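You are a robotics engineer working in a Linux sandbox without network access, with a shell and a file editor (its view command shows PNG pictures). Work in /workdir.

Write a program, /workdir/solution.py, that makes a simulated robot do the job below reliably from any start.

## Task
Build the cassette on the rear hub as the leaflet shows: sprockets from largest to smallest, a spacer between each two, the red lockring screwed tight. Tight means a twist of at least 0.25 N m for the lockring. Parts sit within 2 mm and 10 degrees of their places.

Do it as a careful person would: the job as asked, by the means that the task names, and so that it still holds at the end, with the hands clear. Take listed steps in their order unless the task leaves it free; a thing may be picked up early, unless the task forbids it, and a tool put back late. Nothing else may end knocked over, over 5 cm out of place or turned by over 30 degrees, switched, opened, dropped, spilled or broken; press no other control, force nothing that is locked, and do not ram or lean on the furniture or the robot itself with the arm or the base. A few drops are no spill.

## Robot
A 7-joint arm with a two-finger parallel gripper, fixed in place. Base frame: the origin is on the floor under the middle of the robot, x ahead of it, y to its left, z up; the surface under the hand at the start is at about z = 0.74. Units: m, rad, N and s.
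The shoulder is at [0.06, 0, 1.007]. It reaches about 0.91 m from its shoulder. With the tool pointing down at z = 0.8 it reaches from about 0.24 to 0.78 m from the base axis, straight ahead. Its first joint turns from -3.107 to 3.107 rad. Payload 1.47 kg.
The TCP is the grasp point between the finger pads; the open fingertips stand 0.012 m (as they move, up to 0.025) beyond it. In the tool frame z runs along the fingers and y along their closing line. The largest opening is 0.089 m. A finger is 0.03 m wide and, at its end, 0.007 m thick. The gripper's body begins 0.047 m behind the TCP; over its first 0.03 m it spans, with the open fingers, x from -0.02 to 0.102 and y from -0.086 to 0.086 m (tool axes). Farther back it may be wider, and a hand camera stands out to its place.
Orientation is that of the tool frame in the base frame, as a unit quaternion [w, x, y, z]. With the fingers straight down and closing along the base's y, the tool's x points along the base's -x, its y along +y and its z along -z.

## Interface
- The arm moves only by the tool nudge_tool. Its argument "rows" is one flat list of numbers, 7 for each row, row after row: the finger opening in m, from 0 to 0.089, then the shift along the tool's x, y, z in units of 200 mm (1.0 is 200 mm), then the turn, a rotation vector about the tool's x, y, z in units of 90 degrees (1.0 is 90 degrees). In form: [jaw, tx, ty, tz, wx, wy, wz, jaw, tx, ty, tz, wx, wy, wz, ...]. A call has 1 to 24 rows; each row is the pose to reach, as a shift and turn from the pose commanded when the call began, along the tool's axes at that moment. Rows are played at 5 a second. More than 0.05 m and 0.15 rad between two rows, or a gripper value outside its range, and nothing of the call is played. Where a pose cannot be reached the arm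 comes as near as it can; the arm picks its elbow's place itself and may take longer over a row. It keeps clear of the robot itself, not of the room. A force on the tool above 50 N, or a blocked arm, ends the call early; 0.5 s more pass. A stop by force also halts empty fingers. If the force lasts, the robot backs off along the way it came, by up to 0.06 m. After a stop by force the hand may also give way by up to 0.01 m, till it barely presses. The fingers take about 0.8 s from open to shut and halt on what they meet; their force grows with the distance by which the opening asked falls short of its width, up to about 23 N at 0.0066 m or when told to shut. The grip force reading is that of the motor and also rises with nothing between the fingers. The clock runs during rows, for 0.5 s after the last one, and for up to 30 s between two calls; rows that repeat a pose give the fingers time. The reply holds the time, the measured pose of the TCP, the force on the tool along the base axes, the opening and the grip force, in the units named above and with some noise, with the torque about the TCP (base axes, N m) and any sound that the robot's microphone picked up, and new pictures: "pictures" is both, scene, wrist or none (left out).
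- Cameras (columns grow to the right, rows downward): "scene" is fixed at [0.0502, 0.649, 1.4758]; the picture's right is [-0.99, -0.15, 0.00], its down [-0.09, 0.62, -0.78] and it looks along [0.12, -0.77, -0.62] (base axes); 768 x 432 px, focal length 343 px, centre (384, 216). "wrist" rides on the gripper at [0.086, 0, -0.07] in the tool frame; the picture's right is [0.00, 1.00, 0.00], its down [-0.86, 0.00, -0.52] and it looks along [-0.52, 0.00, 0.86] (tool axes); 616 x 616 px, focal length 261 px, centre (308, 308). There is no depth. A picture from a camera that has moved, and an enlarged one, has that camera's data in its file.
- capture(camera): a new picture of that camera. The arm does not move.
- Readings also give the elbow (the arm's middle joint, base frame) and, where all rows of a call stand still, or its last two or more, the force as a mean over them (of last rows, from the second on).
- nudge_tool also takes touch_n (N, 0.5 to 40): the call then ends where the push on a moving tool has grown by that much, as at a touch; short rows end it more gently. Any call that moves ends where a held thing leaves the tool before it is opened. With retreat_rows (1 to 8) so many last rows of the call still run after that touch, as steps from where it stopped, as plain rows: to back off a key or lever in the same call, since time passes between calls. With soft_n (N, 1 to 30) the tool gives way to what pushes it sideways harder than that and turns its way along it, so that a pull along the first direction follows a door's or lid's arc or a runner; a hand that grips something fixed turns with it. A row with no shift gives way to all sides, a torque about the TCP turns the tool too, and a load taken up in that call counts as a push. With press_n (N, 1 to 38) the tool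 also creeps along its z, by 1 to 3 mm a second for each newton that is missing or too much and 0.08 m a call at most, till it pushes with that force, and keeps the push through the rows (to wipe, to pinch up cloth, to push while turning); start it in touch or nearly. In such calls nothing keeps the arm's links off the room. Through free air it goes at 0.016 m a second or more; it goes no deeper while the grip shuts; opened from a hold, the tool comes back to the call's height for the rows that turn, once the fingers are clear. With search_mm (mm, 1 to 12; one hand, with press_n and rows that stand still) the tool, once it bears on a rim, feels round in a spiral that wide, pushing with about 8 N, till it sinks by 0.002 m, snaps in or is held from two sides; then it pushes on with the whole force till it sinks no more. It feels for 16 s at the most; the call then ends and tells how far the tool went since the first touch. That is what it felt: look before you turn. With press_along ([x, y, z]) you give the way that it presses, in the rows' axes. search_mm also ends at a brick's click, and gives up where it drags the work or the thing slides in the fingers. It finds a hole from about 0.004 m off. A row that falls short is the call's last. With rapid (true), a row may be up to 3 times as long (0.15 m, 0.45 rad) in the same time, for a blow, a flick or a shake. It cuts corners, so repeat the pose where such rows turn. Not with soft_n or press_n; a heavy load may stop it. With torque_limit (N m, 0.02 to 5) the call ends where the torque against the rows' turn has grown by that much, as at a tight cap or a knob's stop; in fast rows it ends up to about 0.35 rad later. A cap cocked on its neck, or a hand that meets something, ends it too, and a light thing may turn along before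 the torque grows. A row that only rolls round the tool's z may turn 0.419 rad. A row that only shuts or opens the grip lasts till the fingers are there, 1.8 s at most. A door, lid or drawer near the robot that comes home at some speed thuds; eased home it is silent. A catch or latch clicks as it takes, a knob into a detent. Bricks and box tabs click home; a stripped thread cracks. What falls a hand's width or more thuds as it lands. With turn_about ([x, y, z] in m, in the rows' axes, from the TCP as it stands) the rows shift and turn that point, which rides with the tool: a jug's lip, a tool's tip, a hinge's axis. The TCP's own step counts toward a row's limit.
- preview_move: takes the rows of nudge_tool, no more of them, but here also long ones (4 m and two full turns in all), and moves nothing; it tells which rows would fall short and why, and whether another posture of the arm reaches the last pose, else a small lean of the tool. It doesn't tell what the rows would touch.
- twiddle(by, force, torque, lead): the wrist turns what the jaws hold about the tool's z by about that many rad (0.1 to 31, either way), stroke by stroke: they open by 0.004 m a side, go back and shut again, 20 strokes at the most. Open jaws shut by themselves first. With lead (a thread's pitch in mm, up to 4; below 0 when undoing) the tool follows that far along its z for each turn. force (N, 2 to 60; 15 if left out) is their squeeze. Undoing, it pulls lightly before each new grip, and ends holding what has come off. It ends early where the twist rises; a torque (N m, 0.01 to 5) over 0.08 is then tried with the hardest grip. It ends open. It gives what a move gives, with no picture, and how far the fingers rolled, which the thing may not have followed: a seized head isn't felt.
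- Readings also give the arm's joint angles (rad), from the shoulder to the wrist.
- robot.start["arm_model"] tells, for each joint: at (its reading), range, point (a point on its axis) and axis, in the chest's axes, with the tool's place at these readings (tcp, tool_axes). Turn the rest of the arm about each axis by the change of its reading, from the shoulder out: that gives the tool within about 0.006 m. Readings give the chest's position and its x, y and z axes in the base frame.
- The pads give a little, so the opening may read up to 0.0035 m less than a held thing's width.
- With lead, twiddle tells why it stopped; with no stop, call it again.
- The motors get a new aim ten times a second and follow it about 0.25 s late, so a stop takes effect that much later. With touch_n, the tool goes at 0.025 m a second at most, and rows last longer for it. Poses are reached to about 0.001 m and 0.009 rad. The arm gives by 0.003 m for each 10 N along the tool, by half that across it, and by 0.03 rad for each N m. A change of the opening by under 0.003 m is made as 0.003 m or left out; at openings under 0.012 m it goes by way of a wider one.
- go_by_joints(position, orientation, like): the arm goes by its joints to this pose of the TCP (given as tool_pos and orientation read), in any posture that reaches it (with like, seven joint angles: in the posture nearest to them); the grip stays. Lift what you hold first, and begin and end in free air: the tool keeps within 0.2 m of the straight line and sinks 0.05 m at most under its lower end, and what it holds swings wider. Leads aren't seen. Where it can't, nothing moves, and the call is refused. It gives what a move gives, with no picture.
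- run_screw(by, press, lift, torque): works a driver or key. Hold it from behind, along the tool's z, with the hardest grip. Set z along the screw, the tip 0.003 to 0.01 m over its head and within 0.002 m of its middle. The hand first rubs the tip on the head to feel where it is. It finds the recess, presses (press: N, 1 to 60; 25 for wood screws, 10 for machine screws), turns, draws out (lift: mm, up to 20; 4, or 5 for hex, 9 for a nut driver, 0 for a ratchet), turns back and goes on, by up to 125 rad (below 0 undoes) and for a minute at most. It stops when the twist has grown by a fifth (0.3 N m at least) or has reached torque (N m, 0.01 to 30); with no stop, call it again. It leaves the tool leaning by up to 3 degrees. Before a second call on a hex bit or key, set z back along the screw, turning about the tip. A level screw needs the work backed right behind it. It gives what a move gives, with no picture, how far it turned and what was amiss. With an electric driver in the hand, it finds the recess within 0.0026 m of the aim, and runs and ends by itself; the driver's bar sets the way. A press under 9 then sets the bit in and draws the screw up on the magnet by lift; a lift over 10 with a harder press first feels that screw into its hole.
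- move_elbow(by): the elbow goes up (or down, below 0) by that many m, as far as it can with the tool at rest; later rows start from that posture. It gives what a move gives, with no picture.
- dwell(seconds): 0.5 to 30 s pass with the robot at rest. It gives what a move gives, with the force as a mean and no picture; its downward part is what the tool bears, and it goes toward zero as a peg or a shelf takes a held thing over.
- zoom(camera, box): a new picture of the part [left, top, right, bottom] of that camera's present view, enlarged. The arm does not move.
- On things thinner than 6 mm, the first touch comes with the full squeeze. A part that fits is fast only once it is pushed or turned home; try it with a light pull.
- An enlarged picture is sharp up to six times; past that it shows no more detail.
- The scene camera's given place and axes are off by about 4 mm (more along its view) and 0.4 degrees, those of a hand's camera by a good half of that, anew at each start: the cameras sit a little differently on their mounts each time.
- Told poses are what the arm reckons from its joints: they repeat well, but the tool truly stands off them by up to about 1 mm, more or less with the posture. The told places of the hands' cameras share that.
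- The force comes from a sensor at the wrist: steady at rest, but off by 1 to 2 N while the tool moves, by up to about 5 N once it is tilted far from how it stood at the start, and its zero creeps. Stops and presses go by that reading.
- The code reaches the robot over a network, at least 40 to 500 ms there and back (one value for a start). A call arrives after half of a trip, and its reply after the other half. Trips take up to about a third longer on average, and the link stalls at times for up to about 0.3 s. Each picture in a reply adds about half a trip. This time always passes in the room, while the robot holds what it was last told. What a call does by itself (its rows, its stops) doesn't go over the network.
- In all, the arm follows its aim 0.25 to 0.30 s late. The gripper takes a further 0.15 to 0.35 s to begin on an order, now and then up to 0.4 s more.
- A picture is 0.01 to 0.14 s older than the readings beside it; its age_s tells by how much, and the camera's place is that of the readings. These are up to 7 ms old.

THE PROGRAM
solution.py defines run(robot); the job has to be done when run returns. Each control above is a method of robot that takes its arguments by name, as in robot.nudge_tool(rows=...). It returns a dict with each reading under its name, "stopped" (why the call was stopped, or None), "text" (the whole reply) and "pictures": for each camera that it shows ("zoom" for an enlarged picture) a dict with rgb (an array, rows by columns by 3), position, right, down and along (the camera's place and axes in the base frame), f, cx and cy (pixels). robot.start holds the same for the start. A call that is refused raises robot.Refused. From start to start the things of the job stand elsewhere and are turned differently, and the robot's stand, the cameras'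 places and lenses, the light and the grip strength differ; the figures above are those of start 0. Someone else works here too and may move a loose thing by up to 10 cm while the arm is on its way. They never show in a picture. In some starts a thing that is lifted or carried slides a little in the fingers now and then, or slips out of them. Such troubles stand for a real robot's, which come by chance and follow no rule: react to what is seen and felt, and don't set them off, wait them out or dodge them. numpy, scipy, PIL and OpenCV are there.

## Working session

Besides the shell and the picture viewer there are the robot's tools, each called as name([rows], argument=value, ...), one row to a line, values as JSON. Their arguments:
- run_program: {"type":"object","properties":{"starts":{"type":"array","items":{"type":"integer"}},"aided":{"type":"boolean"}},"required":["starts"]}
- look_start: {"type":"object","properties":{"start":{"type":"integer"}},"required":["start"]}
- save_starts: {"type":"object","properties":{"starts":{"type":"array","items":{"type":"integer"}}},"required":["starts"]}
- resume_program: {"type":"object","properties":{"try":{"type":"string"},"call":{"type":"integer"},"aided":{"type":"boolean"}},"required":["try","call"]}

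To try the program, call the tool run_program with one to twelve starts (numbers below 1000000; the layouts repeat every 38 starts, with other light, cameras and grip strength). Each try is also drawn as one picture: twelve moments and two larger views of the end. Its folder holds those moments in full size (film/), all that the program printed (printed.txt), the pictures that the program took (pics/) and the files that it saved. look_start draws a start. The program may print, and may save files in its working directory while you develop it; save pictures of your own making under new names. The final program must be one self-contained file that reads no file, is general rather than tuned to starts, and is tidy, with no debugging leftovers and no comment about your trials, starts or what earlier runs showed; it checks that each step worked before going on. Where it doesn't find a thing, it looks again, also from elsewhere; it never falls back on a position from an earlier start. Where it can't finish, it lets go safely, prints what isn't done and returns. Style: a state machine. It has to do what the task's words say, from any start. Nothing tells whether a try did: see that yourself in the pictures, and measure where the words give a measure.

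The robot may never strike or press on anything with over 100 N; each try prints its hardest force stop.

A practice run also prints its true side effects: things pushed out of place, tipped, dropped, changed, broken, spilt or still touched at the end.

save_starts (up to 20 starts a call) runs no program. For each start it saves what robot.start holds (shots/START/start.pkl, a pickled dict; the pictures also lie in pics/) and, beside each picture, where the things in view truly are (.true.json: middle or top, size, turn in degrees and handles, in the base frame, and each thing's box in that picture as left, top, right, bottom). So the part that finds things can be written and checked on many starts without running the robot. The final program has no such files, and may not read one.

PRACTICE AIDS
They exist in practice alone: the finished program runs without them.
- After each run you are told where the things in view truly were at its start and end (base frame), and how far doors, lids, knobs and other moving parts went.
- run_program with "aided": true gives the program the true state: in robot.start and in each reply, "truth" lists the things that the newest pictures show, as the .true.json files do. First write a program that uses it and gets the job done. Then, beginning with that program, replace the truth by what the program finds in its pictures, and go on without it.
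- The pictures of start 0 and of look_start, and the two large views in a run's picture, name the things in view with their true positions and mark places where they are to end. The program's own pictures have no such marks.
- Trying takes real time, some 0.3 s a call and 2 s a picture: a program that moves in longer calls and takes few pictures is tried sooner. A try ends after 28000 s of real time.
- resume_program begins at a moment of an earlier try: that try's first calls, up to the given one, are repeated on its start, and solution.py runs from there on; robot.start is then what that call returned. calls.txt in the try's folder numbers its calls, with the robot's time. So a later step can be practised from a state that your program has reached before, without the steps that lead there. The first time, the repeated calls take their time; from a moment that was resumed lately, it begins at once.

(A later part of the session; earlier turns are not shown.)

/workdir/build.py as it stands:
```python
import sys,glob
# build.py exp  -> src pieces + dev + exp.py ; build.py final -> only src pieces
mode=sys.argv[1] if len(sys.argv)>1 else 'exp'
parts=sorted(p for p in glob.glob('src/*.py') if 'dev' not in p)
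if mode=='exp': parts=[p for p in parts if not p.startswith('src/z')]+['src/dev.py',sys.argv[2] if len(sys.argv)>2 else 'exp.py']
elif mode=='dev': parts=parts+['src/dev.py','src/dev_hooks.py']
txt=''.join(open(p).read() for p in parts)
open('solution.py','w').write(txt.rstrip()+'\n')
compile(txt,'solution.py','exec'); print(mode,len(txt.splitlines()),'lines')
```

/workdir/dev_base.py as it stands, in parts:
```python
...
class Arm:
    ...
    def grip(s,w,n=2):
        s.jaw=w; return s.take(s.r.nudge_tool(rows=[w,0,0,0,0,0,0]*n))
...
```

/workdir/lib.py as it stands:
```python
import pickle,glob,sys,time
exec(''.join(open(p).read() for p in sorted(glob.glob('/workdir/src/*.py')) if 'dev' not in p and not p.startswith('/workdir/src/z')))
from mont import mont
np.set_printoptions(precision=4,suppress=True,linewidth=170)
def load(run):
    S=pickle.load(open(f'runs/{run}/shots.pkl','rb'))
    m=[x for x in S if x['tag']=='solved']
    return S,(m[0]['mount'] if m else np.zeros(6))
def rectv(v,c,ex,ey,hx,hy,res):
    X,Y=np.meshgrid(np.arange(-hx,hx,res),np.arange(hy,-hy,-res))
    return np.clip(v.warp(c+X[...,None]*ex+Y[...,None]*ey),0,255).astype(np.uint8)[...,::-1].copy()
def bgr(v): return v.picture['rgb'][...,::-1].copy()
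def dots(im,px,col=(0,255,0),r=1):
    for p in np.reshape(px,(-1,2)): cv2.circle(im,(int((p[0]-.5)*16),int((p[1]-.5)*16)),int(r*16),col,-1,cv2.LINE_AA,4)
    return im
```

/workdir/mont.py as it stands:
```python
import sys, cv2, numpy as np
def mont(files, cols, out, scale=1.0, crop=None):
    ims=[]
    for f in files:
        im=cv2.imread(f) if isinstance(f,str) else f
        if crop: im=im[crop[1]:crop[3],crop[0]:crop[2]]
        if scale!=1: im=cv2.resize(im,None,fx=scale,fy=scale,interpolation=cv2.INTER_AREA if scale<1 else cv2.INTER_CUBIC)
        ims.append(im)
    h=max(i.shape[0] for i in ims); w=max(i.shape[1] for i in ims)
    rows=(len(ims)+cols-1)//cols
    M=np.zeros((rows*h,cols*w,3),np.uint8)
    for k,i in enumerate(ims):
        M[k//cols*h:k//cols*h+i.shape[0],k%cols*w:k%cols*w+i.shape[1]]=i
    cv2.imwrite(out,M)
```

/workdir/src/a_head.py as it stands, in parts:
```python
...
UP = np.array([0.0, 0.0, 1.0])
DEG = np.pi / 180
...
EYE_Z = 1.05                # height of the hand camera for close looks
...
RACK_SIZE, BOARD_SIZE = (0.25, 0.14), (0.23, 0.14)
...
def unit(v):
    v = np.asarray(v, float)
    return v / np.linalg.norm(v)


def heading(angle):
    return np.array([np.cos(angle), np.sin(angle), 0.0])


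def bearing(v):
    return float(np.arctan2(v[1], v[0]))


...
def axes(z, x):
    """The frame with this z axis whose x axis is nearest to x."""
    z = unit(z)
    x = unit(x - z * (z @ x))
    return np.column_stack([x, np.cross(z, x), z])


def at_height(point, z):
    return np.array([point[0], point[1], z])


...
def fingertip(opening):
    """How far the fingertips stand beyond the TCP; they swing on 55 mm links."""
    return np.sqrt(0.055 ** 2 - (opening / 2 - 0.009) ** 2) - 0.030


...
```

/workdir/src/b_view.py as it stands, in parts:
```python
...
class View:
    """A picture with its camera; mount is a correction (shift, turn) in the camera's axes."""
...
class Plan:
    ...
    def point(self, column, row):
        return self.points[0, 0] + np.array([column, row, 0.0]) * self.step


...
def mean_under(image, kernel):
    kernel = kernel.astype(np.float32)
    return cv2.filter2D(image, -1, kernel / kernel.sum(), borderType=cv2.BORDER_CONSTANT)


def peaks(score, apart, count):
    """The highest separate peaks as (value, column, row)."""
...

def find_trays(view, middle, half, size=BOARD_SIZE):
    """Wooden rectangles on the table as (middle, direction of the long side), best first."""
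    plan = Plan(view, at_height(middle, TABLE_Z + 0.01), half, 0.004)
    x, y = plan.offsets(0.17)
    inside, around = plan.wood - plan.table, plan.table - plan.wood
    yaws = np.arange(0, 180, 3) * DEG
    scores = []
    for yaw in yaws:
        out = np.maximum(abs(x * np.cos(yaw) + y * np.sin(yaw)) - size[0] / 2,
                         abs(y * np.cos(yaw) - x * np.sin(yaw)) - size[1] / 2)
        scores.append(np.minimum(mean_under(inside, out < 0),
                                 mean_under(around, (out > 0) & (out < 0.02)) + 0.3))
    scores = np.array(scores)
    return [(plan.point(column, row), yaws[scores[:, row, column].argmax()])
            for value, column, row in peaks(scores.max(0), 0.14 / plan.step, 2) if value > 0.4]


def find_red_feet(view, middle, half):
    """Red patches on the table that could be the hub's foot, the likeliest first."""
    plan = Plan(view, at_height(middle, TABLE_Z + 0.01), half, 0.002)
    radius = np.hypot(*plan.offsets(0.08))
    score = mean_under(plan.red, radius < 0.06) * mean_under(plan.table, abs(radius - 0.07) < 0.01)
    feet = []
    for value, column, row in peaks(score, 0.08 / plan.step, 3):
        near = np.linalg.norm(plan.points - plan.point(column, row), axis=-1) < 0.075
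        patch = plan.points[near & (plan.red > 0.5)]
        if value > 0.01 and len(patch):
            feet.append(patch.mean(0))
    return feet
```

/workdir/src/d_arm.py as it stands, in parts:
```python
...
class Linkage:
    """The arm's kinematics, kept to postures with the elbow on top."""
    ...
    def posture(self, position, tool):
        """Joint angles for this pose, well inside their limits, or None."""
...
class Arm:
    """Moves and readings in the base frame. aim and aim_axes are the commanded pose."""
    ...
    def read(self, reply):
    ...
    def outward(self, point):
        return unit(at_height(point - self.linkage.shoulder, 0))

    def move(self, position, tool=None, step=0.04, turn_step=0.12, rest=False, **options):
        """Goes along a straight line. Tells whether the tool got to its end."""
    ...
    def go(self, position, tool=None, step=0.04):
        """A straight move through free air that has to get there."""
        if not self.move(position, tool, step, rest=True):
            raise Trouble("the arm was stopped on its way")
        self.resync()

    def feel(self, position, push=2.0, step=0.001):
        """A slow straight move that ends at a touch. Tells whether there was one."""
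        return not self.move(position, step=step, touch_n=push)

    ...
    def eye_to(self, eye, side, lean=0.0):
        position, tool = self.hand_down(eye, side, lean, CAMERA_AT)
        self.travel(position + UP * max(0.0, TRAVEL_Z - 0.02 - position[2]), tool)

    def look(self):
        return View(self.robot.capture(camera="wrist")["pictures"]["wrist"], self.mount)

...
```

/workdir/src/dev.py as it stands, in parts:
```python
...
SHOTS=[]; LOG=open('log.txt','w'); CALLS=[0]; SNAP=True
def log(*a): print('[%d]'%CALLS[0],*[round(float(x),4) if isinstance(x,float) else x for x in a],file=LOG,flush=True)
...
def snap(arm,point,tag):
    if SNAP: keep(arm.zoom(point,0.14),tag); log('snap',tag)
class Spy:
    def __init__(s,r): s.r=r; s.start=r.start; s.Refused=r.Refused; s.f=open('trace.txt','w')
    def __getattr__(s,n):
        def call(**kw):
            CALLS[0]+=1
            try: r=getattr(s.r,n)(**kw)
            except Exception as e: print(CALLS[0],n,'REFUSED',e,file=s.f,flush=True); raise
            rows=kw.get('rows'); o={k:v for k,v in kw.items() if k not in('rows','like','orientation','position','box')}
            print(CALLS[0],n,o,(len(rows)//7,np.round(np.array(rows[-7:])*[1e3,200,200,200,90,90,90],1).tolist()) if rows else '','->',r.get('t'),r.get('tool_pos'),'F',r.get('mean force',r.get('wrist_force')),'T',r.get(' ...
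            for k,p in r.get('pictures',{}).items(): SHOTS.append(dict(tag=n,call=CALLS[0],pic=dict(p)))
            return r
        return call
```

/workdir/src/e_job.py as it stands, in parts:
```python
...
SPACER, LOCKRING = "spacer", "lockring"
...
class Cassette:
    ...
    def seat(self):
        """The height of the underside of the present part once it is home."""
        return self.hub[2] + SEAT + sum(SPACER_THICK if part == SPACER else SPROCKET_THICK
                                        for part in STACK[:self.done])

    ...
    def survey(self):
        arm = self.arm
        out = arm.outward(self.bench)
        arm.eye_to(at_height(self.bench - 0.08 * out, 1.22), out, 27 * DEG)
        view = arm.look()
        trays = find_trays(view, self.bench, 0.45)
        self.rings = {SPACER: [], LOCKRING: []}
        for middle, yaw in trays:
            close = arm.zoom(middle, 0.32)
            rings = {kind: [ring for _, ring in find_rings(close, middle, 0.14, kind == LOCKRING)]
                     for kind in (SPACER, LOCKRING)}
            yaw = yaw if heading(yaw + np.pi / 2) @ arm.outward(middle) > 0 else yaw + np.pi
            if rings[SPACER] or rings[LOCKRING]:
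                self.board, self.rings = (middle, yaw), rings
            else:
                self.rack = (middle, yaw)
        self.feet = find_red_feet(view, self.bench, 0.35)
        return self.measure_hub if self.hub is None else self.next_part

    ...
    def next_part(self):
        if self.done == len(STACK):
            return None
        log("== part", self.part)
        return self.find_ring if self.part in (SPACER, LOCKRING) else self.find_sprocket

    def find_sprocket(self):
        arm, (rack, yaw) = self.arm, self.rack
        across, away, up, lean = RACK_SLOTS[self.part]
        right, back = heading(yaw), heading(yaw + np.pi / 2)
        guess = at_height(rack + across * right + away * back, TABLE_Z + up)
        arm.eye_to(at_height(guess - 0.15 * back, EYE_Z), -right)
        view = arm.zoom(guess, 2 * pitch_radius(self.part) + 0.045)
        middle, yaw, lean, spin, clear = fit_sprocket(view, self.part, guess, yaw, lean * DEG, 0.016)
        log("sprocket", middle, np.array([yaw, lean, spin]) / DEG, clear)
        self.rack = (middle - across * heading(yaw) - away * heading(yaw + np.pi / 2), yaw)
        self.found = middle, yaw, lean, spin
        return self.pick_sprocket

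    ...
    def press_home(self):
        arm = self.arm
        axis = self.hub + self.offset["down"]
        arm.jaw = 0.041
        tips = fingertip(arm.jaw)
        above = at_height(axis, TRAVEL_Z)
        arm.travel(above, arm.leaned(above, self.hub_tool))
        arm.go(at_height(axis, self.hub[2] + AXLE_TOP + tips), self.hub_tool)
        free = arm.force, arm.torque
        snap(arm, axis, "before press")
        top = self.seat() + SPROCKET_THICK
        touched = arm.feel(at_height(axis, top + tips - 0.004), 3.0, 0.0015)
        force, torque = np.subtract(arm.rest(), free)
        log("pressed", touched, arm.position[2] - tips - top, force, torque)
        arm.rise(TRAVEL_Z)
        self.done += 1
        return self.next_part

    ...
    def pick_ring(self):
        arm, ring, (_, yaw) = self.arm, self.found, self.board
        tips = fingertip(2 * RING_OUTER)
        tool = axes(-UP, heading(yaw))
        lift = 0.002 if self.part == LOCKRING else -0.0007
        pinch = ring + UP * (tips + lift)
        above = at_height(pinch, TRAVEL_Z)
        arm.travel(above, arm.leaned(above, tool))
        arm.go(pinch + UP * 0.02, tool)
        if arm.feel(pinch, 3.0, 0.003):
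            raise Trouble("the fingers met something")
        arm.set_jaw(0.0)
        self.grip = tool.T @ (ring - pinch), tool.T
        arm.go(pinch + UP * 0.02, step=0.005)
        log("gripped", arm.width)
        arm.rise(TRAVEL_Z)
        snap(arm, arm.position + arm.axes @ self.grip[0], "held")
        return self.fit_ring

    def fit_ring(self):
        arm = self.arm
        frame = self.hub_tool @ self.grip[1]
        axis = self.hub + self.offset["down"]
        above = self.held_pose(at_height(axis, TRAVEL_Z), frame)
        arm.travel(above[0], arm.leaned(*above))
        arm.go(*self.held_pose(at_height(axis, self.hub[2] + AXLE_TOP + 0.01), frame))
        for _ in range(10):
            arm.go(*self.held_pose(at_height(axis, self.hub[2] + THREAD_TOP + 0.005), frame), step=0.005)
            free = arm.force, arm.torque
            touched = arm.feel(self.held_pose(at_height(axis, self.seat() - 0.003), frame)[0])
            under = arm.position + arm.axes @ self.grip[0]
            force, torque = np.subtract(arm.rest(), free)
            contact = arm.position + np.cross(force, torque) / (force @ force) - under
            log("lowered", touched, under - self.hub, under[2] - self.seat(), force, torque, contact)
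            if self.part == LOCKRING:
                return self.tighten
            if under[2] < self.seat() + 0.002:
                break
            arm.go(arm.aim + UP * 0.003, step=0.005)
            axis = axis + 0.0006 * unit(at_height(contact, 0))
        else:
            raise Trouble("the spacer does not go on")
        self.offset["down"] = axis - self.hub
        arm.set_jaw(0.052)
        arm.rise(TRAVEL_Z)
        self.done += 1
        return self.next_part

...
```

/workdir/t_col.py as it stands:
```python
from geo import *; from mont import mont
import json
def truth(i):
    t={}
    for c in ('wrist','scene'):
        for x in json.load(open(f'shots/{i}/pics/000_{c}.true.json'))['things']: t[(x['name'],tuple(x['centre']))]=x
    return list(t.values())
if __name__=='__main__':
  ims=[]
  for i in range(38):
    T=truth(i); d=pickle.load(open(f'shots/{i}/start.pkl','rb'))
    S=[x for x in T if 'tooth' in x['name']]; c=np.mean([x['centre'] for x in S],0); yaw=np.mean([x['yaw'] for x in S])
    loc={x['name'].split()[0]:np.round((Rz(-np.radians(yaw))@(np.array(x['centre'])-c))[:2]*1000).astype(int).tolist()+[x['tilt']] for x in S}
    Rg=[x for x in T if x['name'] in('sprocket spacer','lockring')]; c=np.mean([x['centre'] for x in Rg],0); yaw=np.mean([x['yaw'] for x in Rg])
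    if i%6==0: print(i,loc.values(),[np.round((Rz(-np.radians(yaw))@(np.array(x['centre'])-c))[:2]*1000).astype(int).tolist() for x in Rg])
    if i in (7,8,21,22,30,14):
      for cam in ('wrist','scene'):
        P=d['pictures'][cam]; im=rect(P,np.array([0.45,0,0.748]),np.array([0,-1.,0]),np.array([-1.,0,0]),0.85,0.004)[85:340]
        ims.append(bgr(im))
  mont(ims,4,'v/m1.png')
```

View /workdir/v/m.png

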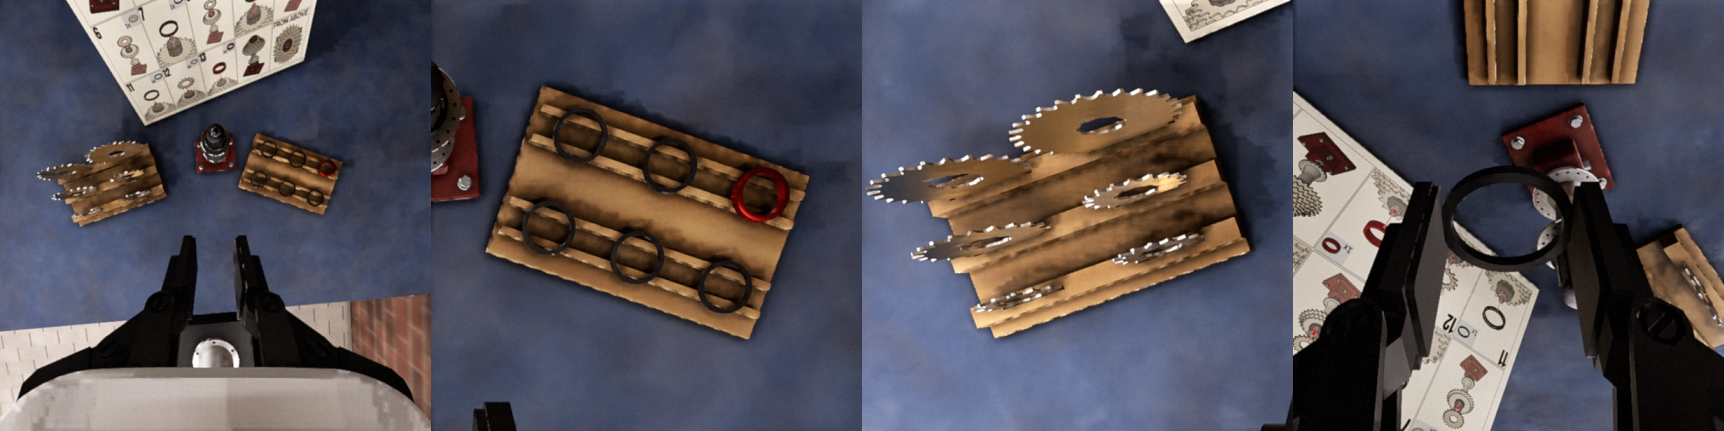

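```bash
cd /workdir && sed -n '44,57p;84,87p' runs/012_start1/trace.txt | cut -c1-230; python3 - <<'E'
from lib import *
S=pickle.load(open('runs/012_start1/shots.pkl','rb'))
ims=[]
for x in S:
    if x.get('call') in(49,89):
        v=View(x['pic']); ims.append((255*(bgr(v)/255.)**0.55).astype(np.uint8)[200:450,130:490])
mont(ims,2,'v/m.png',2.5)
E
```

```text
44 nudge_tool {} (7, [56.0, 0.0, 0.0, 175.0, 0.0, 0.0, 0.0]) -> 85.2 [0.5376, -0.1508, 0.8001] F [0.23, 0.07, -0.49] T [-0.03, 0.0, 0.0] w 0.0559 J  
45 nudge_tool {'touch_n': 3.0} (7, [56.0, 0.0, 0.0, 20.0, 0.0, 0.0, 0.0]) -> 87.4 [0.5378, -0.1509, 0.7798] F [0.0, 0.1, -0.1] T [-0.02, 0.01, 0.0] w 0.0559 J  
46 nudge_tool {} (3, [0.0, 0.0, 0.0, 0.0, 0.0, 0.0, 0.0]) -> 89.5 [0.5378, -0.1509, 0.7799] F [-0.06, 0.1, -0.1] T [-0.02, -0.01, -0.01] w 0.0413 J  
47 nudge_tool {} (7, [0.0, 0.0, 0.0, -20.0, 0.0, 0.0, 0.0]) -> 91.7 [0.538, -0.1513, 0.8002] F [0.1, 0.07, -0.22] T [-0.01, 0.02, 0.0] w 0.0413 J  
48 nudge_tool {} (10, [0.0, 0.0, 0.0, -175.0, 0.0, 0.0, 0.0]) -> 94.6 [0.538, -0.1503, 0.9749] F [-0.11, 0.15, -0.02] T [0.0, 0.01, -0.01] w 0.0413 J  
49 zoom {'camera': 'wrist'}  -> None None F None T None w None J  
50 go_by_joints {}  -> 97.2 [0.6102, -0.0504, 0.9985] F [0.1, 0.1, -0.2] T [-0.02, 0.01, 0.0] w 0.0413 J [-0.103, 0.265, 0.012, 1.614, -0.003, 1.264, 0.705] 
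51 nudge_tool {} (4, [0.0, 0.0, 0.0, 60.6, 0.0, 0.0, 0.0]) -> 98.8 [0.6101, -0.0503, 0.9371] F [0.47, 0.06, -0.57] T [-0.03, 0.02, 0.0] w 0.0413 J  
52 nudge_tool {} (6, [0.0, 0.0, 0.0, 18.0, 0.0, 0.0, 0.0]) -> 100.9 [0.6103, -0.0504, 0.9193] F [0.14, 0.17, -0.27] T [-0.04, -0.01, 0.0] w 0.0413 J  
53 nudge_tool {'touch_n': 2.0} (22, [0.0, 0.0, 0.0, 21.6, 0.0, 0.0, 0.0]) -> 106.2 [0.6102, -0.0506, 0.8975] F [0.1, 0.2, -0.3] T [-0.04, 0.01, 0.01] w 0.0413 J  
54 nudge_tool {'touch_n': 2.0} (19, [0.0, 0.0, 0.0, 18.6, 0.0, 0.0, 0.0]) -> 111.0 [0.6104, -0.0505, 0.8809] F [0.2, 0.2, 0.4] T [-0.04, 0.0, 0.0] w 0.0413 J  stopped in row 19: the force on the tool changed by as much as was aske
55 dwell {'seconds': 0.6}  -> 112.5 [0.6105, -0.0505, 0.8809] F [0.05, 0.2, 0.11] T [-0.01, 0.01, -0.01] w 0.0413 J  
56 nudge_tool {} (3, [52.0, 0.0, 0.0, 0.0, 0.0, 0.0, 0.0]) -> 114.3 [0.6105, -0.0505, 0.8809] F [0.06, 0.17, -0.01] T [-0.02, 0.02, 0.0] w 0.0516 J  
57 nudge_tool {} (6, [52.0, 0.0, 0.0, -94.1, 0.0, 0.0, 0.0]) -> 116.4 [0.6097, -0.0502, 0.9754] F [0.08, 0.14, -0.06] T [-0.02, 0.02, 0.0] w 0.0516 J  
84 nudge_tool {} (7, [56.0, 0.0, 0.0, 175.0, 0.0, 0.0, 0.0]) -> 177.4 [0.6074, -0.181, 0.7995] F [0.15, -0.2, -0.69] T [-0.01, -0.02, -0.01] w 0.0559 J  
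85 nudge_tool {'touch_n': 3.0} (7, [56.0, 0.0, 0.0, 20.0, 0.0, 0.0, 0.0]) -> 179.7 [0.6075, -0.1809, 0.7798] F [0.0, 0.1, -0.1] T [-0.02, -0.01, 0.0] w 0.0559 J  
86 nudge_tool {} (3, [0.0, 0.0, 0.0, 0.0, 0.0, 0.0, 0.0]) -> 181.8 [0.6074, -0.1809, 0.7799] F [-0.04, 0.03, -0.14] T [-0.02, -0.02, 0.0] w 0.0413 J  
87 nudge_tool {} (7, [0.0, 0.0, 0.0, -20.0, 0.0, 0.0, 0.0]) -> 184.1 [0.6075, -0.1805, 0.8] F [-0.13, 0.18, -0.37] T [-0.06, -0.04, -0.01] w 0.0413 J  
```

View /workdir/v/m.png

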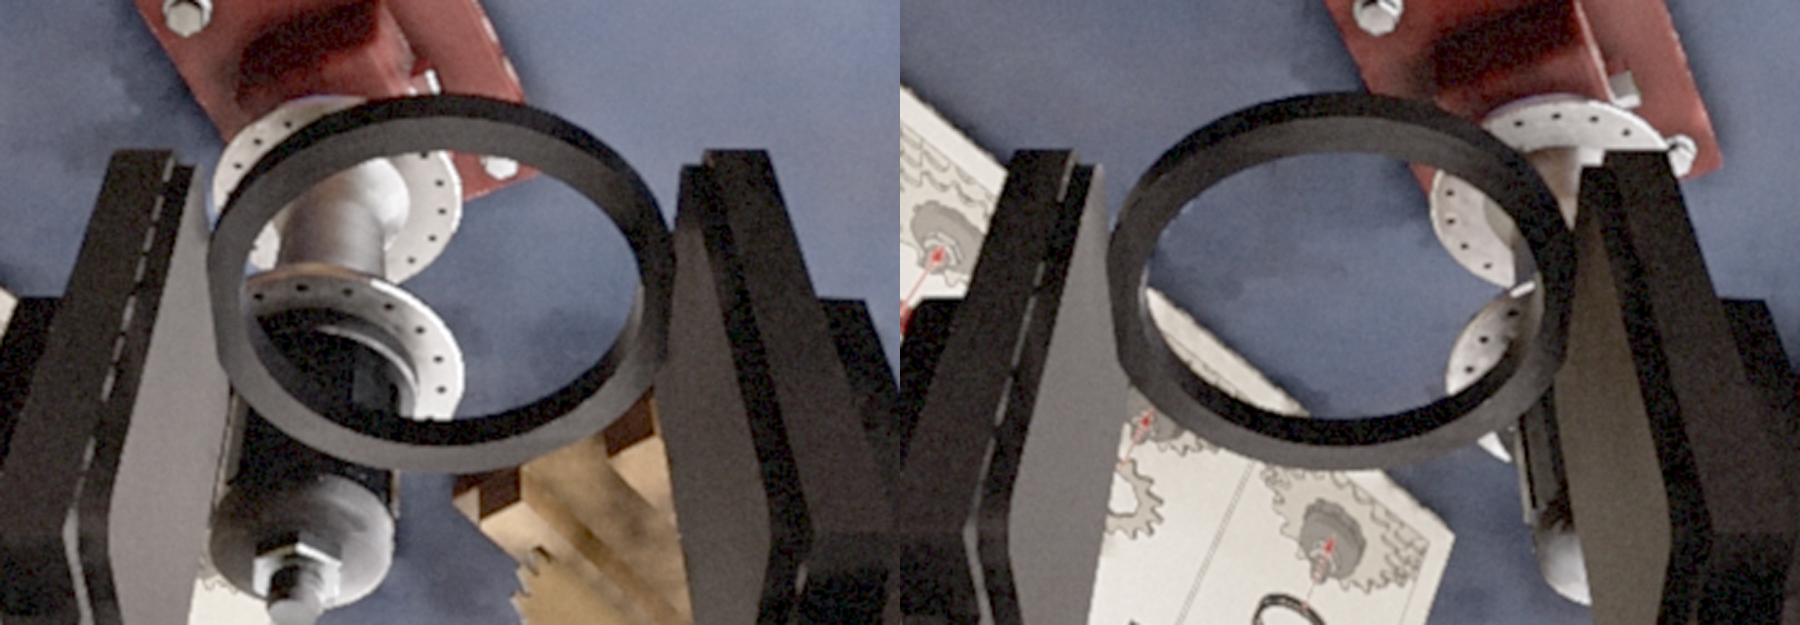

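```bash
cd /workdir && python3 - <<'E'
p='/workdir/src/b_view.py'; s=open(p).read()
old=s[s.index("        scores.append(np.minimum("):s.index("def find_red_feet")]
new='''        within, beside = mean_under(inside, out < 0), mean_under(around, (out > 0) & (out < 0.02))
        scores.append(np.where(np.minimum(within, beside + 0.3) > 0.4, within + beside, 0))
    scores = np.array(scores)
    return [(plan.point(column, row), yaws[scores[:, row, column].argmax()])
            for value, column, row in peaks(scores.max(0), 0.14 / plan.step, 2) if value > 0]


'''
s=s.replace(old,new).replace("def find_trays(view, middle, half, size=BOARD_SIZE):","def find_trays(view, middle, half, size=RACK_SIZE):")
open(p,'w').write(s)
p='/workdir/src/e_job.py'; s=open(p).read()
s=s.replace("""                self.rack = (middle, yaw)
""","""                self.rack, self.rack_seen = (middle, yaw), False
""")
s=s.replace("""        return self.find_ring if self.part in (SPACER, LOCKRING) else self.find_sprocket
""","""        if self.part in (SPACER, LOCKRING):
            return self.find_ring
        return self.find_sprocket if self.rack_seen else self.view_rack

    def view_rack(self):
        arm, (rack, _) = self.arm, self.rack
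        out = arm.outward(rack)
        arm.eye_to(at_height(rack, EYE_Z + 0.08), out, 21 * DEG)
        middle, yaw = min(find_trays(arm.look(), rack, 0.25), key=lambda t: np.linalg.norm(t[0] - rack))
        self.rack = middle, yaw if heading(yaw + np.pi / 2) @ out > 0 else yaw + np.pi
        self.rack_seen = True
        log("rack", self.rack)
        return self.find_sprocket
""")
s=s.replace("        self.rack = (middle - across","        assert clear > 0.25\n        self.rack = (middle - across")
s=s.replace("lift = 0.002 if self.part == LOCKRING else -0.0007","lift = 0.001 if self.part == LOCKRING else -0.004")
s=s.replace("if under[2] < self.seat() + 0.002:","if under[2] < self.seat() + 0.006:")
s=s.replace('''        snap(arm, arm.position + arm.axes @ self.grip[0], "held")\n''','')
s=s.replace('''        snap(arm, axis, "before press")\n''','''        snap(arm, self.hub + UP * 0.02, "before press")\n''')
open(p,'w').write(s)
E
python3 - <<'E'
from lib import *
from t_col import truth
bad=0
for i in range(38):
    st=pickle.load(open(f'shots/{i}/start.pkl','rb')); T=truth(i); T=list(T.values()) if isinstance(T,dict) else T
    tr=find_trays(View(st['pictures']['scene']),np.array([0.45,0,0]),0.9)
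    cs=[np.mean([t['centre'] for t in T if (('tooth' in t['name']) if k else t['name'] in('sprocket spacer','lockring'))],0) for k in(0,1)]
    print(i,[int(1e3*min(np.linalg.norm((c-p)[:2]) for p,_ in tr)) for c in cs],end='; ')
E
python3 build.py dev
```

```text
0 [13, 15]; 1 [17, 6]; 2 [9, 3]; 3 [22, 12]; 4 [4, 15]; 5 [5, 7]; 6 [1, 4]; 7 [5, 6]; 8 [2, 1]; 9 [10, 7]; 10 [4, 1]; 11 [6, 7]; 12 [15, 11]; 13 [7, 13]; 14 [5, 4]; 15 [18, 24]; 16 [20, 9]; 17 [9, 10]; 18 [9, 11]; 19 [3, 5]; 20 [8, 6]; 21 [1, 1]; 22 [8, 1]; 23 [5, 3]; 24 [4, 10]; 25 [8, 13]; 26 [6, 1]; 27 [3, 4]; 28 [11, 8]; 29 [7, 8]; 30 [3, 2]; 31 [3, 4]; 32 [13, 5]; 33 [5, 6]; 34 [3, 5]; 35 [9, 11]; 36 [12, 4]; 37 [8, 4]; dev 843 lines
```

run_program(starts=[0,1,8])

```text
start 0: the program crashed; ended at 46 s after 28 calls; force stops 0; side effects: cs cog28 is still touched; picture: runs/013_start0/film.png
truly, at the start (base frame, m): twenty-eight tooth sprocket middle [0.709, 0.019, 0.806], turned -72.0 degrees; sprocket spacer middle [0.586, -0.303, 0.759], turned -125.0 degrees; twenty-four tooth sprocket middle [0.67, 0.138, 0.798], turned -72.0 degrees; sprocket spacer middle [0.543, -0.365, 0.759], turned -125.0 degrees; twenty-one tooth sprocket middle [0.623, 0.122, 0.793], turned -72.0 degrees; sprocket spacer middle [0.499, -0.426, 0.759], turned -125.0 degrees; eighteen tooth sprocket middle [0.663, 0.003, 0.787], turned -72.0 degrees; sprocket spacer middle [0.648, -0.347, 0.759], turned -125.0 degrees; sixteen tooth sprocket middle [0.617, -0.012, 0.783], turned -71.0 degrees; sprocket spacer middle [0.605, -0.409, 0.759], turned -125.0 degrees; fourteen tooth sprocket middle [0.577, 0.107, 0.779], turned -71.0 degrees; lockring middle [0.561, -0.47, 0.761], turned -125.0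 degrees
truly, at the end (base frame, m): twenty-eight tooth sprocket middle [0.709, 0.019, 0.975], turned -72.0 degrees; sprocket spacer middle [0.586, -0.303, 0.759], turned -125.0 degrees; twenty-four tooth sprocket middle [0.67, 0.138, 0.798], turned -72.0 degrees; sprocket spacer middle [0.543, -0.365, 0.759], turned -125.0 degrees; twenty-one tooth sprocket middle [0.623, 0.122, 0.793], turned -72.0 degrees; sprocket spacer middle [0.499, -0.426, 0.759], turned -125.0 degrees; eighteen tooth sprocket middle [0.663, 0.003, 0.787], turned -72.0 degrees; sprocket spacer middle [0.648, -0.347, 0.759], turned -125.0 degrees; sixteen tooth sprocket middle [0.617, -0.012, 0.783], turned -71.0 degrees; sprocket spacer middle [0.605, -0.409, 0.759], turned -125.0 degrees; fourteen tooth sprocket middle [0.577, 0.107, 0.779], turned -71.0 degrees; lockring middle [0.561, -0.47, 0.761], turned -125.0 degrees; sprocket rack middle [0.645, 0.061, 0.751], turned -71.0 degrees; leaflet middle [0.877, -0.244, 0.873], turned -93.0 degrees
Traceback (most recent call last):
  File "solution.py", line 842, in run
    try: _run(Spy(robot))
         ~~~~^^^^^^^^^^^^
  File "solution.py", line 817, in run
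    state = state()
  File "solution.py", line 691, in fit_sprocket
    arm.travel(*self.held_pose(at_height(axis, 1.03), turn(UP * spin)))
    ~~~~~~~~~~^^^^^^^^^^^^^^^^^^^^^^^^^^^^^^^^^^^^^^^^^^^^^^^^^^^^^^^^^
  File "solution.py", line 506, in travel
    self.read(self.robot.go_by_joints(position=position.tolist(),
              ~~~~~~~~~~~~~~~~~~~~~~~^^^^^^^^^^^^^^^^^^^^^^^^^^^^
  File "solution.py", line 833, in call
    try: r=getattr(s.r,n)(**kw)
           ~~~~~~~~~~~~~~^^^^^^
Refused: it found no way there; nothing moved

start 1: the program crashed; ended at 152 s after 74 calls; force stops 0; side effects: none; picture: runs/013_start1/film.png
truly, at the start (base frame, m): twenty-eight tooth sprocket middle [0.618, 0.169, 0.806], turned -77.0 degrees; sprocket spacer middle [0.538, -0.15, 0.759], turned -113.0 degrees; twenty-four tooth sprocket middle [0.589, 0.291, 0.798], turned -77.0 degrees; sprocket spacer middle [0.508, -0.219, 0.759], turned -113.0 degrees; twenty-one tooth sprocket middle [0.541, 0.279, 0.793], turned -77.0 degrees; sprocket spacer middle [0.478, -0.288, 0.759], turned -113.0 degrees; eighteen tooth sprocket middle [0.57, 0.158, 0.787], turned -77.0 degrees; sprocket spacer middle [0.608, -0.18, 0.759], turned -113.0 degrees; sixteen tooth sprocket middle [0.523, 0.147, 0.783], turned -77.0 degrees; sprocket spacer middle [0.578, -0.249, 0.759], turned -113.0 degrees; fourteen tooth sprocket middle [0.494, 0.268, 0.779], turned -77.0 degrees; lockring middle [0.548, -0.318, 0.761], turned -113.0 degrees
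truly, at the end (base frame, m): twenty-eight tooth sprocket middle [0.61, -0.05, 0.859], turned 150.0 degrees; sprocket spacer middle [0.61, -0.05, 0.862], turned -45.0 degrees; twenty-four tooth sprocket middle [0.588, 0.291, 0.798], turned -77.0 degrees; sprocket spacer middle [0.508, -0.219, 0.759], turned -113.0 degrees; twenty-one tooth sprocket middle [0.541, 0.279, 0.793], turned -77.0 degrees; sprocket spacer middle [0.478, -0.288, 0.759], turned -113.0 degrees; eighteen tooth sprocket middle [0.57, 0.158, 0.787], turned -77.0 degrees; sprocket spacer middle [0.608, -0.18, 0.759], turned -113.0 degrees; sixteen tooth sprocket middle [0.523, 0.147, 0.783], turned -76.0 degrees; sprocket spacer middle [0.578, -0.249, 0.759], turned -113.0 degrees; fourteen tooth sprocket middle [0.494, 0.268, 0.779], turned -76.0 degrees; lockring middle [0.548, -0.318, 0.761], turned -113.0 degrees; sprocket rack middle [0.558, 0.217, 0.751], turned -76.0 degrees; leaflet middle [0.849, -0.055, 0.873], turned -74.0 degrees
Traceback (most recent call last):
  File "solution.py", line 842, in run
    try: _run(Spy(robot))
         ~~~~^^^^^^^^^^^^
  File "solution.py", line 817, in run
    state = state()
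  File "solution.py", line 675, in pick_sprocket
    arm.go(pinch + up * 0.025, step=0.005)
    ~~~~~~^^^^^^^^^^^^^^^^^^^^^^^^^^^^^^^^
  File "solution.py", line 470, in go
    raise Trouble("the arm was stopped on its way")
<run_path>.Trouble: the arm was stopped on its way

start 8: the program crashed; ended at 128 s after 85 calls; force stops 0; side effects: cs cog28 is still touched; picture: runs/013_start8/film.png
truly, at the start (base frame, m): twenty-eight tooth sprocket middle [0.522, -0.105, 0.806], turned -120.0 degrees; sprocket spacer middle [0.578, -0.306, 0.759], turned -116.0 degrees; twenty-four tooth sprocket middle [0.584, 0.004, 0.798], turned -120.0 degrees; sprocket spacer middle [0.545, -0.374, 0.759], turned -116.0 degrees; twenty-one tooth sprocket middle [0.541, 0.028, 0.793], turned -120.0 degrees; sprocket spacer middle [0.513, -0.442, 0.759], turned -116.0 degrees; eighteen tooth sprocket middle [0.48, -0.081, 0.787], turned -120.0 degrees; sprocket spacer middle [0.646, -0.339, 0.759], turned -116.0 degrees; sixteen tooth sprocket middle [0.437, -0.057, 0.783], turned -119.0 degrees; sprocket spacer middle [0.614, -0.407, 0.759], turned -116.0 degrees; fourteen tooth sprocket middle [0.499, 0.052, 0.779], turned -119.0 degrees; lockring middle [0.582, -0.475, 0.761], turned -116.0 degrees
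truly, at the end (base frame, m): twenty-eight tooth sprocket middle [0.608, -0.153, 0.896], turned 150.0 degrees; sprocket spacer middle [0.578, -0.306, 0.759], turned -116.0 degrees; twenty-four tooth sprocket middle [0.584, 0.004, 0.798], turned -120.0 degrees; sprocket spacer middle [0.545, -0.374, 0.759], turned -116.0 degrees; twenty-one tooth sprocket middle [0.541, 0.028, 0.793], turned -120.0 degrees; sprocket spacer middle [0.513, -0.442, 0.759], turned -116.0 degrees; eighteen tooth sprocket middle [0.48, -0.081, 0.787], turned -120.0 degrees; sprocket spacer middle [0.646, -0.339, 0.759], turned -116.0 degrees; sixteen tooth sprocket middle [0.437, -0.057, 0.783], turned -119.0 degrees; sprocket spacer middle [0.614, -0.407, 0.759], turned -116.0 degrees; fourteen tooth sprocket middle [0.499, 0.052, 0.779], turned -119.0 degrees; lockring middle [0.582, -0.475, 0.761], turned -116.0 degrees; sprocket rack middle [0.51, -0.029, 0.751], turned -119.0 degrees; spacer board middle [0.58, -0.391, 0.748], turned -116.0 degrees; leaflet middle [0.852, -0.196, 0.873], turned -81.0 degrees
Traceback (most recent call last):
  File "solution.py", line 842, in run
    try: _run(Spy(robot))
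         ~~~~^^^^^^^^^^^^
  File "solution.py", line 817, in run
    state = state()
  File "solution.py", line 715, in fit_sprocket
    raise Trouble("the sprocket does not go on")
<run_path>.Trouble: the sprocket does not go on
```

```bash
cd /workdir && cat > src/dev_hooks.py <<'E'
_run=run
def run(robot):
    import traceback
    try: _run(Spy(robot))
    except Exception as e: log(traceback.format_exc()[-700:]); print('EXC',repr(e))
    finally: pickle.dump(SHOTS,open('shots.pkl','wb'))
E
cut -c1-200 runs/013_start1/log.txt; tail -3 runs/013_start1/trace.txt | cut -c1-300; cut -c1-200 runs/013_start8/log.txt | head -12; tail -5 runs/013_start0/trace.txt | cut -c1-220; python3 - <<'E'
from lib import *
st=pickle.load(open('shots/0/start.pkl','rb')); L=Linkage(st)
hub=np.array([.66,-.2,1.03]); o=bearing(hub-L.shoulder)
for a in (30,40,50,60,70,80):
    z=heading(o+a*DEG); tool=np.column_stack([np.cross(-UP,z),-UP,z]); print(a,L.posture(hub-z*.054,tool))
print(L.limits.T)
E
```

```text
[17] hub [ 0.61   -0.0505  0.8522] 9.9965 [ 0.0001 -0.0008  0.0029 -0.0024  0.0015  0.0009] 0.0
[17] == part 28
[19] rack (array([0.558, 0.214, 0.75 ]), np.float64(4.9218284906240095))
[21] sprocket [0.6181 0.1687 0.8069] [283.4385   2.7892  10.1459] 0.6749
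[26] weight [-0.22 -0.08 -1.26] 0.0019 slant 0.0
[32] lowered True [-0.0002  0.      0.0407] [-0.8   0.07  0.75] [0.   0.02 0.04] [-0.0449 -0.0153 -0.0129]
[36] lowered True [-0.0013 -0.0001  0.0258] [-0.73  0.36 -0.23] [0. 0. 0.] [-0.0352 -0.0414 -0.0001]
[38] opened [-0.14  0.21  0.48] 0.012
[43] snap before press
[46] pressed True 0.0015 [-0.51  0.11  0.42] [ 0.01 -0.04  0.01]
[47] == part spacer
[49] ring (0.9310808181762695, array([ 0.5379, -0.151 ,  0.757 ])) [-0.0009  0.0003  0.    ]
[54] gripped 0.0413
[60] lowered True [0.0007 0.0001 0.0338] 0.027 [-0.14 -0.07 -0.07] [-0.02 -0.02  0.01] [-0.0713  0.0951  0.0676]
[65] lowered True [0.0001 0.0006 0.0124] 0.0056 [-0.15 -0.03  0.62] [-0.01 -0.05  0.  ] [ 0.0762 -0.0151  0.0373]
[67] == part 24
[69] sprocket [0.5892 0.2906 0.7988] [283.5543   2.9362  10.0976] 0.5626
72 nudge_tool {'touch_n': 3.0} (11, [24.0, -0.0, 0.0, 30.6, 0.0, 0.0, 0.0]) -> 147.9 [0.5865, 0.2899, 0.8528] F [0.0, 0.0, -0.3] T [-0.01, -0.01, -0.01] w 0.0245 J  
73 nudge_tool {} (3, [0.0, 0.0, 0.0, 0.0, 0.0, 0.0, 0.0]) -> 150.0 [0.5866, 0.2899, 0.853] F [0.05, -0.04, -0.26] T [0.02, -0.01, -0.02] w 0.0019 J  
74 nudge_tool {} (8, [0.0, -0.0, -0.0, -25.0, 0.0, 0.0, 0.0]) -> 152.3 [0.5859, 0.2892, 0.8781] F [0.08, -0.11, -0.35] T [0.0, -0.02, -0.01] w 0.0 J  stopped in row 8: the held thing left the tool; the commanded pose is now the measured one
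[17] hub [ 0.6103 -0.1505  0.8518] 10.0323 [-0.0023 -0.0003 -0.0007  0.0046 -0.004   0.0019] 0.0
[17] == part 28
[19] rack (array([ 0.512, -0.03 ,  0.75 ]), np.float64(4.1887902047863905))
[21] sprocket [ 0.5221 -0.1057  0.8069] [240.7824   2.6485  10.0308] 0.4045
[26] weight [-0.17  0.01 -1.21] 0.0019 slant 0.0
[32] lowered True [-0.0006  0.0004  0.0408] [-0.99  0.75  0.81] [ 0.03 -0.01  0.04] [-0.0176 -0.0126 -0.0056]
[36] lowered True [-0.0011  0.0005  0.0403] [-1.02  1.47  1.46] [ 0.11 -0.07  0.15] [ 0.0257  0.0169 -0.017 ]
[40] lowered True [-0.0001  0.0009  0.041 ] [-0.98  0.38  0.68] [0.   0.01 0.06] [-0.0248 -0.0041 -0.0062]
[44] lowered True [-0.0011  0.0003  0.0393] [-0.1   0.29 -0.12] [ 0.    0.   -0.03] [-0.1148 -0.0696  0.0002]
[48] lowered True [-0.0021 -0.0015  0.0415] [0.02 0.12 1.63] [ 0.04 -0.02 -0.02] [-0.0235 -0.0172 -0.002 ]
[52] lowered True [-0.0024  0.0003  0.0408] [1.22 1.36 1.29] [ 0.08 -0.07  0.04] [-0.0058 -0.0312 -0.0387]
[56] lowered True [-0.0025 -0.0018  0.0417] [ 0.34 -0.31  1.48] [ 0.08 -0.05 -0.01] [-0.0029  0.009   0.0031]
24 nudge_tool {'touch_n': 3.0} (13, [24.0, -0.0, 0.0, 38.7, 0.0, 0.0, 0.0]) -> 38.7 [0.7067, 0.0178, 0.8608] F [0.0, -0.1, 0.1] T [0.02, -0.02, 0.0] w 0.0234 J  
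25 nudge_tool {} (3, [0.0, 0.0, 0.0, 0.0, 0.0, 0.0, 0.0]) -> 40.7 [0.7068, 0.0178, 0.8612] F [-0.03, -0.1, 0.11] T [0.01, -0.04, 0.02] w 0.0021 J  
26 nudge_tool {} (7, [0.0, 0.0, -0.0, -25.0, 0.0, 0.0, 0.0]) -> 42.9 [0.7061, 0.0175, 0.8863] F [-0.08, -0.02, -1.37] T [0.0, -0.02, 0.0] w 0.0021 J  
27 nudge_tool {} (8, [0.0, 0.0, 6.4, -144.0, 0.0, 0.0, 0.0]) -> 45.3 [0.7061, 0.0173, 1.0299] F [-0.3, -0.17, -1.01] T [0.0, -0.03, 0.0] w 0.0021 J  
28 go_by_joints REFUSED it found no way there; nothing moved
30 [-0.6358  0.0957  0.      2.3059  2.1585  1.1019 -0.9749]
40 [-0.7209  0.2016  0.      2.182   1.9277  1.2511 -0.8708]
50 [-0.7803  0.3281  0.      2.0153  1.7403  1.3993 -0.787 ]
60 [-0.815   0.472   0.      1.8088  1.5912  1.547  -0.7101]
70 [-0.8291  0.6351  0.      1.5589  1.4783  1.6983 -0.6289]
80 [-0.8275  0.8299  0.      1.2453  1.4065  1.8586 -0.5281]
[[-3.0543 -2.0246 -3.0543 -0.0524 -3.0543 -1.6581 -3.0543]
 [ 3.0543  2.0595  3.0543  3.1591  3.0543  3.1067  3.0543]]
```

```bash
cd /workdir && sed -n '28,32p' runs/013_start8/trace.txt | cut -c1-200; cat > exp.py <<'E'
def run(robot):
    robot=Spy(robot); arm=Arm(robot); arm.jaw=0.0
    hub=np.array([0.6103,-0.1505,0.8518]); R=arm.axes; reach=0.030+fingertip(0.0018)
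    zt=unit(at_height(R[:,2],0)); tool=np.column_stack([np.cross(-UP,zt),-UP,zt])
    def pose(o,h): return at_height(hub+np.r_[o,0]/1e3,hub[2]+h)-zt*reach
    for o in [(0,0),(-1,1),(-2,2),(-1,2),(-2,1),(-4,1),(-1,4),(2,1),(-1,-2),(-6,-3),(4,6),(-1,1)]:
        arm.go(pose(o,0.048),tool,0.005); F0,T0=arm.force,arm.torque
        t=arm.feel(pose(o,0.030)); z1=arm.position[2]-hub[2]
        if t: arm.move(arm.aim-UP*0.0012,rest=True)
        F,T=arm.force-F0,arm.torque-T0; mid=arm.position+arm.axes[:,2]*reach
        c=np.array([-T[1],T[0]])/F[2]-(mid-arm.position)[:2]
        log(o,t,'z %.1f %.1f'%(z1*1e3,(mid[2]-hub[2])*1e3),np.round((mid-hub)[:2]*1e3,1),'F',F,'T',T,'c',np.round(c*1e3),arm.width)
        arm.go(pose(o,0.048),tool,0.005)
E
sed -i 's/^class Spy:/class Spy:\n    """dev"""/' src/dev.py; python3 - <<'E'
p='/workdir/src/d_arm.py'; s=open(p).read()
print(s.count('start["arm_model"]'))
E
python3 build.py exp
```

```text
28 go_by_joints {}  -> 45.8 [0.5755, -0.1929, 1.0296] F [-1.2, 3.0, 3.1] T [-0.52, 0.45, -0.49] w 0.0019 J [-0.799, 0.398, -0.04, 1.916, 1.491, 1.677, -0.75] 
29 nudge_tool {} (5, [0.0, 0.0, 116.2, 0.0, 0.0, 0.0, 0.0]) -> 47.5 [0.5752, -0.1923, 0.9137] F [-1.03, 3.2, 2.64] T [-0.51, 0.44, -0.47] w 0.0019 J  
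30 nudge_tool {} (6, [0.0, 0.0, 18.0, 0.0, 0.0, 0.0, 0.0]) -> 49.4 [0.5752, -0.1921, 0.8959] F [-1.14, 2.84, 3.01] T [-0.51, 0.45, -0.48] w 0.0019 J  
31 nudge_tool {'touch_n': 2.0} (22, [0.0, 0.0, 21.5, 0.0, 0.0, 0.0, 0.0]) -> 51.2 [0.5747, -0.1918, 0.8926] F [-2.3, 3.6, 3.9] T [-0.45, 0.42, -0.4] w 0.0019 J  stopped in row 6: the force on the tool
32 dwell {'seconds': 0.6}  -> 52.5 [0.5748, -0.1918, 0.8928] F [-2.13, 3.59, 3.82] T [-0.48, 0.44, -0.44] w 0.0019 J  
1
exp 846 lines
```

resume_program(try="013_start8", call=30)

```text
start 8: the program ran to its end; ended at 133 s after 45 calls; force stops 0; side effects: cs cog28 is still touched; picture: runs/014_start8/film.png
truly, at the start (base frame, m): twenty-eight tooth sprocket middle [0.522, -0.105, 0.806], turned -120.0 degrees; sprocket spacer middle [0.578, -0.306, 0.759], turned -116.0 degrees; twenty-four tooth sprocket middle [0.584, 0.004, 0.798], turned -120.0 degrees; sprocket spacer middle [0.545, -0.374, 0.759], turned -116.0 degrees; twenty-one tooth sprocket middle [0.541, 0.028, 0.793], turned -120.0 degrees; sprocket spacer middle [0.513, -0.442, 0.759], turned -116.0 degrees; eighteen tooth sprocket middle [0.48, -0.081, 0.787], turned -120.0 degrees; sprocket spacer middle [0.646, -0.339, 0.759], turned -116.0 degrees; sixteen tooth sprocket middle [0.437, -0.057, 0.783], turned -119.0 degrees; sprocket spacer middle [0.614, -0.407, 0.759], turned -116.0 degrees; fourteen tooth sprocket middle [0.499, 0.052, 0.779], turned -119.0 degrees; lockring middle [0.582, -0.475, 0.761], turned -116.0 degrees
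truly, at the end (base frame, m): twenty-eight tooth sprocket middle [0.61, -0.15, 0.9], turned 150.0 degrees; sprocket spacer middle [0.578, -0.306, 0.759], turned -116.0 degrees; twenty-four tooth sprocket middle [0.584, 0.004, 0.798], turned -120.0 degrees; sprocket spacer middle [0.545, -0.374, 0.759], turned -116.0 degrees; twenty-one tooth sprocket middle [0.541, 0.028, 0.793], turned -120.0 degrees; sprocket spacer middle [0.513, -0.442, 0.759], turned -116.0 degrees; eighteen tooth sprocket middle [0.48, -0.081, 0.787], turned -120.0 degrees; sprocket spacer middle [0.646, -0.339, 0.759], turned -116.0 degrees; sixteen tooth sprocket middle [0.437, -0.057, 0.783], turned -119.0 degrees; sprocket spacer middle [0.614, -0.407, 0.759], turned -116.0 degrees; fourteen tooth sprocket middle [0.499, 0.052, 0.779], turned -119.0 degrees; lockring middle [0.582, -0.475, 0.761], turned -116.0 degrees; sprocket rack middle [0.51, -0.029, 0.751], turned -119.0 degrees; spacer board middle [0.58, -0.391, 0.748], turned -116.0 degrees; leaflet middle [0.852, -0.196, 0.873], turned -81.0 degrees
```

```bash
cd /workdir && cut -c1-200 runs/014_start8/log.txt
```

```text
[3] (0, 0) True z 41.8 40.6 [-0.5  0.8] F [-1.12  0.86  1.94] T [ 0.07 -0.04  0.04] c [-14.  -6.] 0.0019
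[6] (-1, 1) False z 29.8 29.8 [-1.1  0.7] F [-0.05 -0.1   0.5 ] T [-0.05  0.06  0.01] c [-155. -142.] 0.0019
[10] (-2, 2) True z 41.2 40.9 [-1.6  1.7] F [ 1.13 -1.63  2.59] T [ 0.04 -0.07 -0.2 ] c [ -8. -26.] 0.0019
[14] (-1, 2) True z 40.9 40.8 [-1.   1.6] F [-0.21 -0.93  2.21] T [ 0.07 -0.1  -0.06] c [ 10. -10.] 0.0019
[17] (-2, 1) False z 30.3 30.6 [-1.5  1.1] F [-0.15  0.29  0.08] T [-0.01  0.   -0.03] c [ -35. -167.] 0.0019
[21] (-4, 1) True z 41.7 41.7 [-3.9  1. ] F [-0.28 -0.07  2.22] T [ 0.1  -0.12  0.05] c [19.  3.] 0.0019
[25] (-1, 4) True z 42.0 42.4 [-0.9  4.3] F [-0.3   0.12  3.95] T [ 0.11 -0.09  0.01] c [-12. -14.] 0.0019
[29] (2, 1) True z 41.8 42.1 [2.5 1.1] F [-0.4  -0.01  3.55] T [ 0.14 -0.1   0.06] c [-7. -2.] 0.0019
[33] (-1, -2) True z 41.9 41.6 [-1.1 -2. ] F [-0.07 -0.17  2.05] T [ 0.08 -0.02 -0.01] c [-25.  -3.] 0.0019
[37] (-6, -3) True z 41.1 41.5 [-6.5 -2.9] F [-0.16  0.08  3.45] T [ 0.14 -0.21  0.02] c [26. -1.] 0.0019
[41] (4, 6) True z 41.9 42.3 [3.8 5.8] F [-0.54 -0.1   3.83] T [ 0.15 -0.08  0.01] c [-14.  -2.] 0.0019
[44] (-1, 1) False z 30.1 30.4 [-1.3  0.9] F [0.27 0.07 0.17] T [ 0.01 -0.02  0.01] c [83. 17.] 0.0019
```

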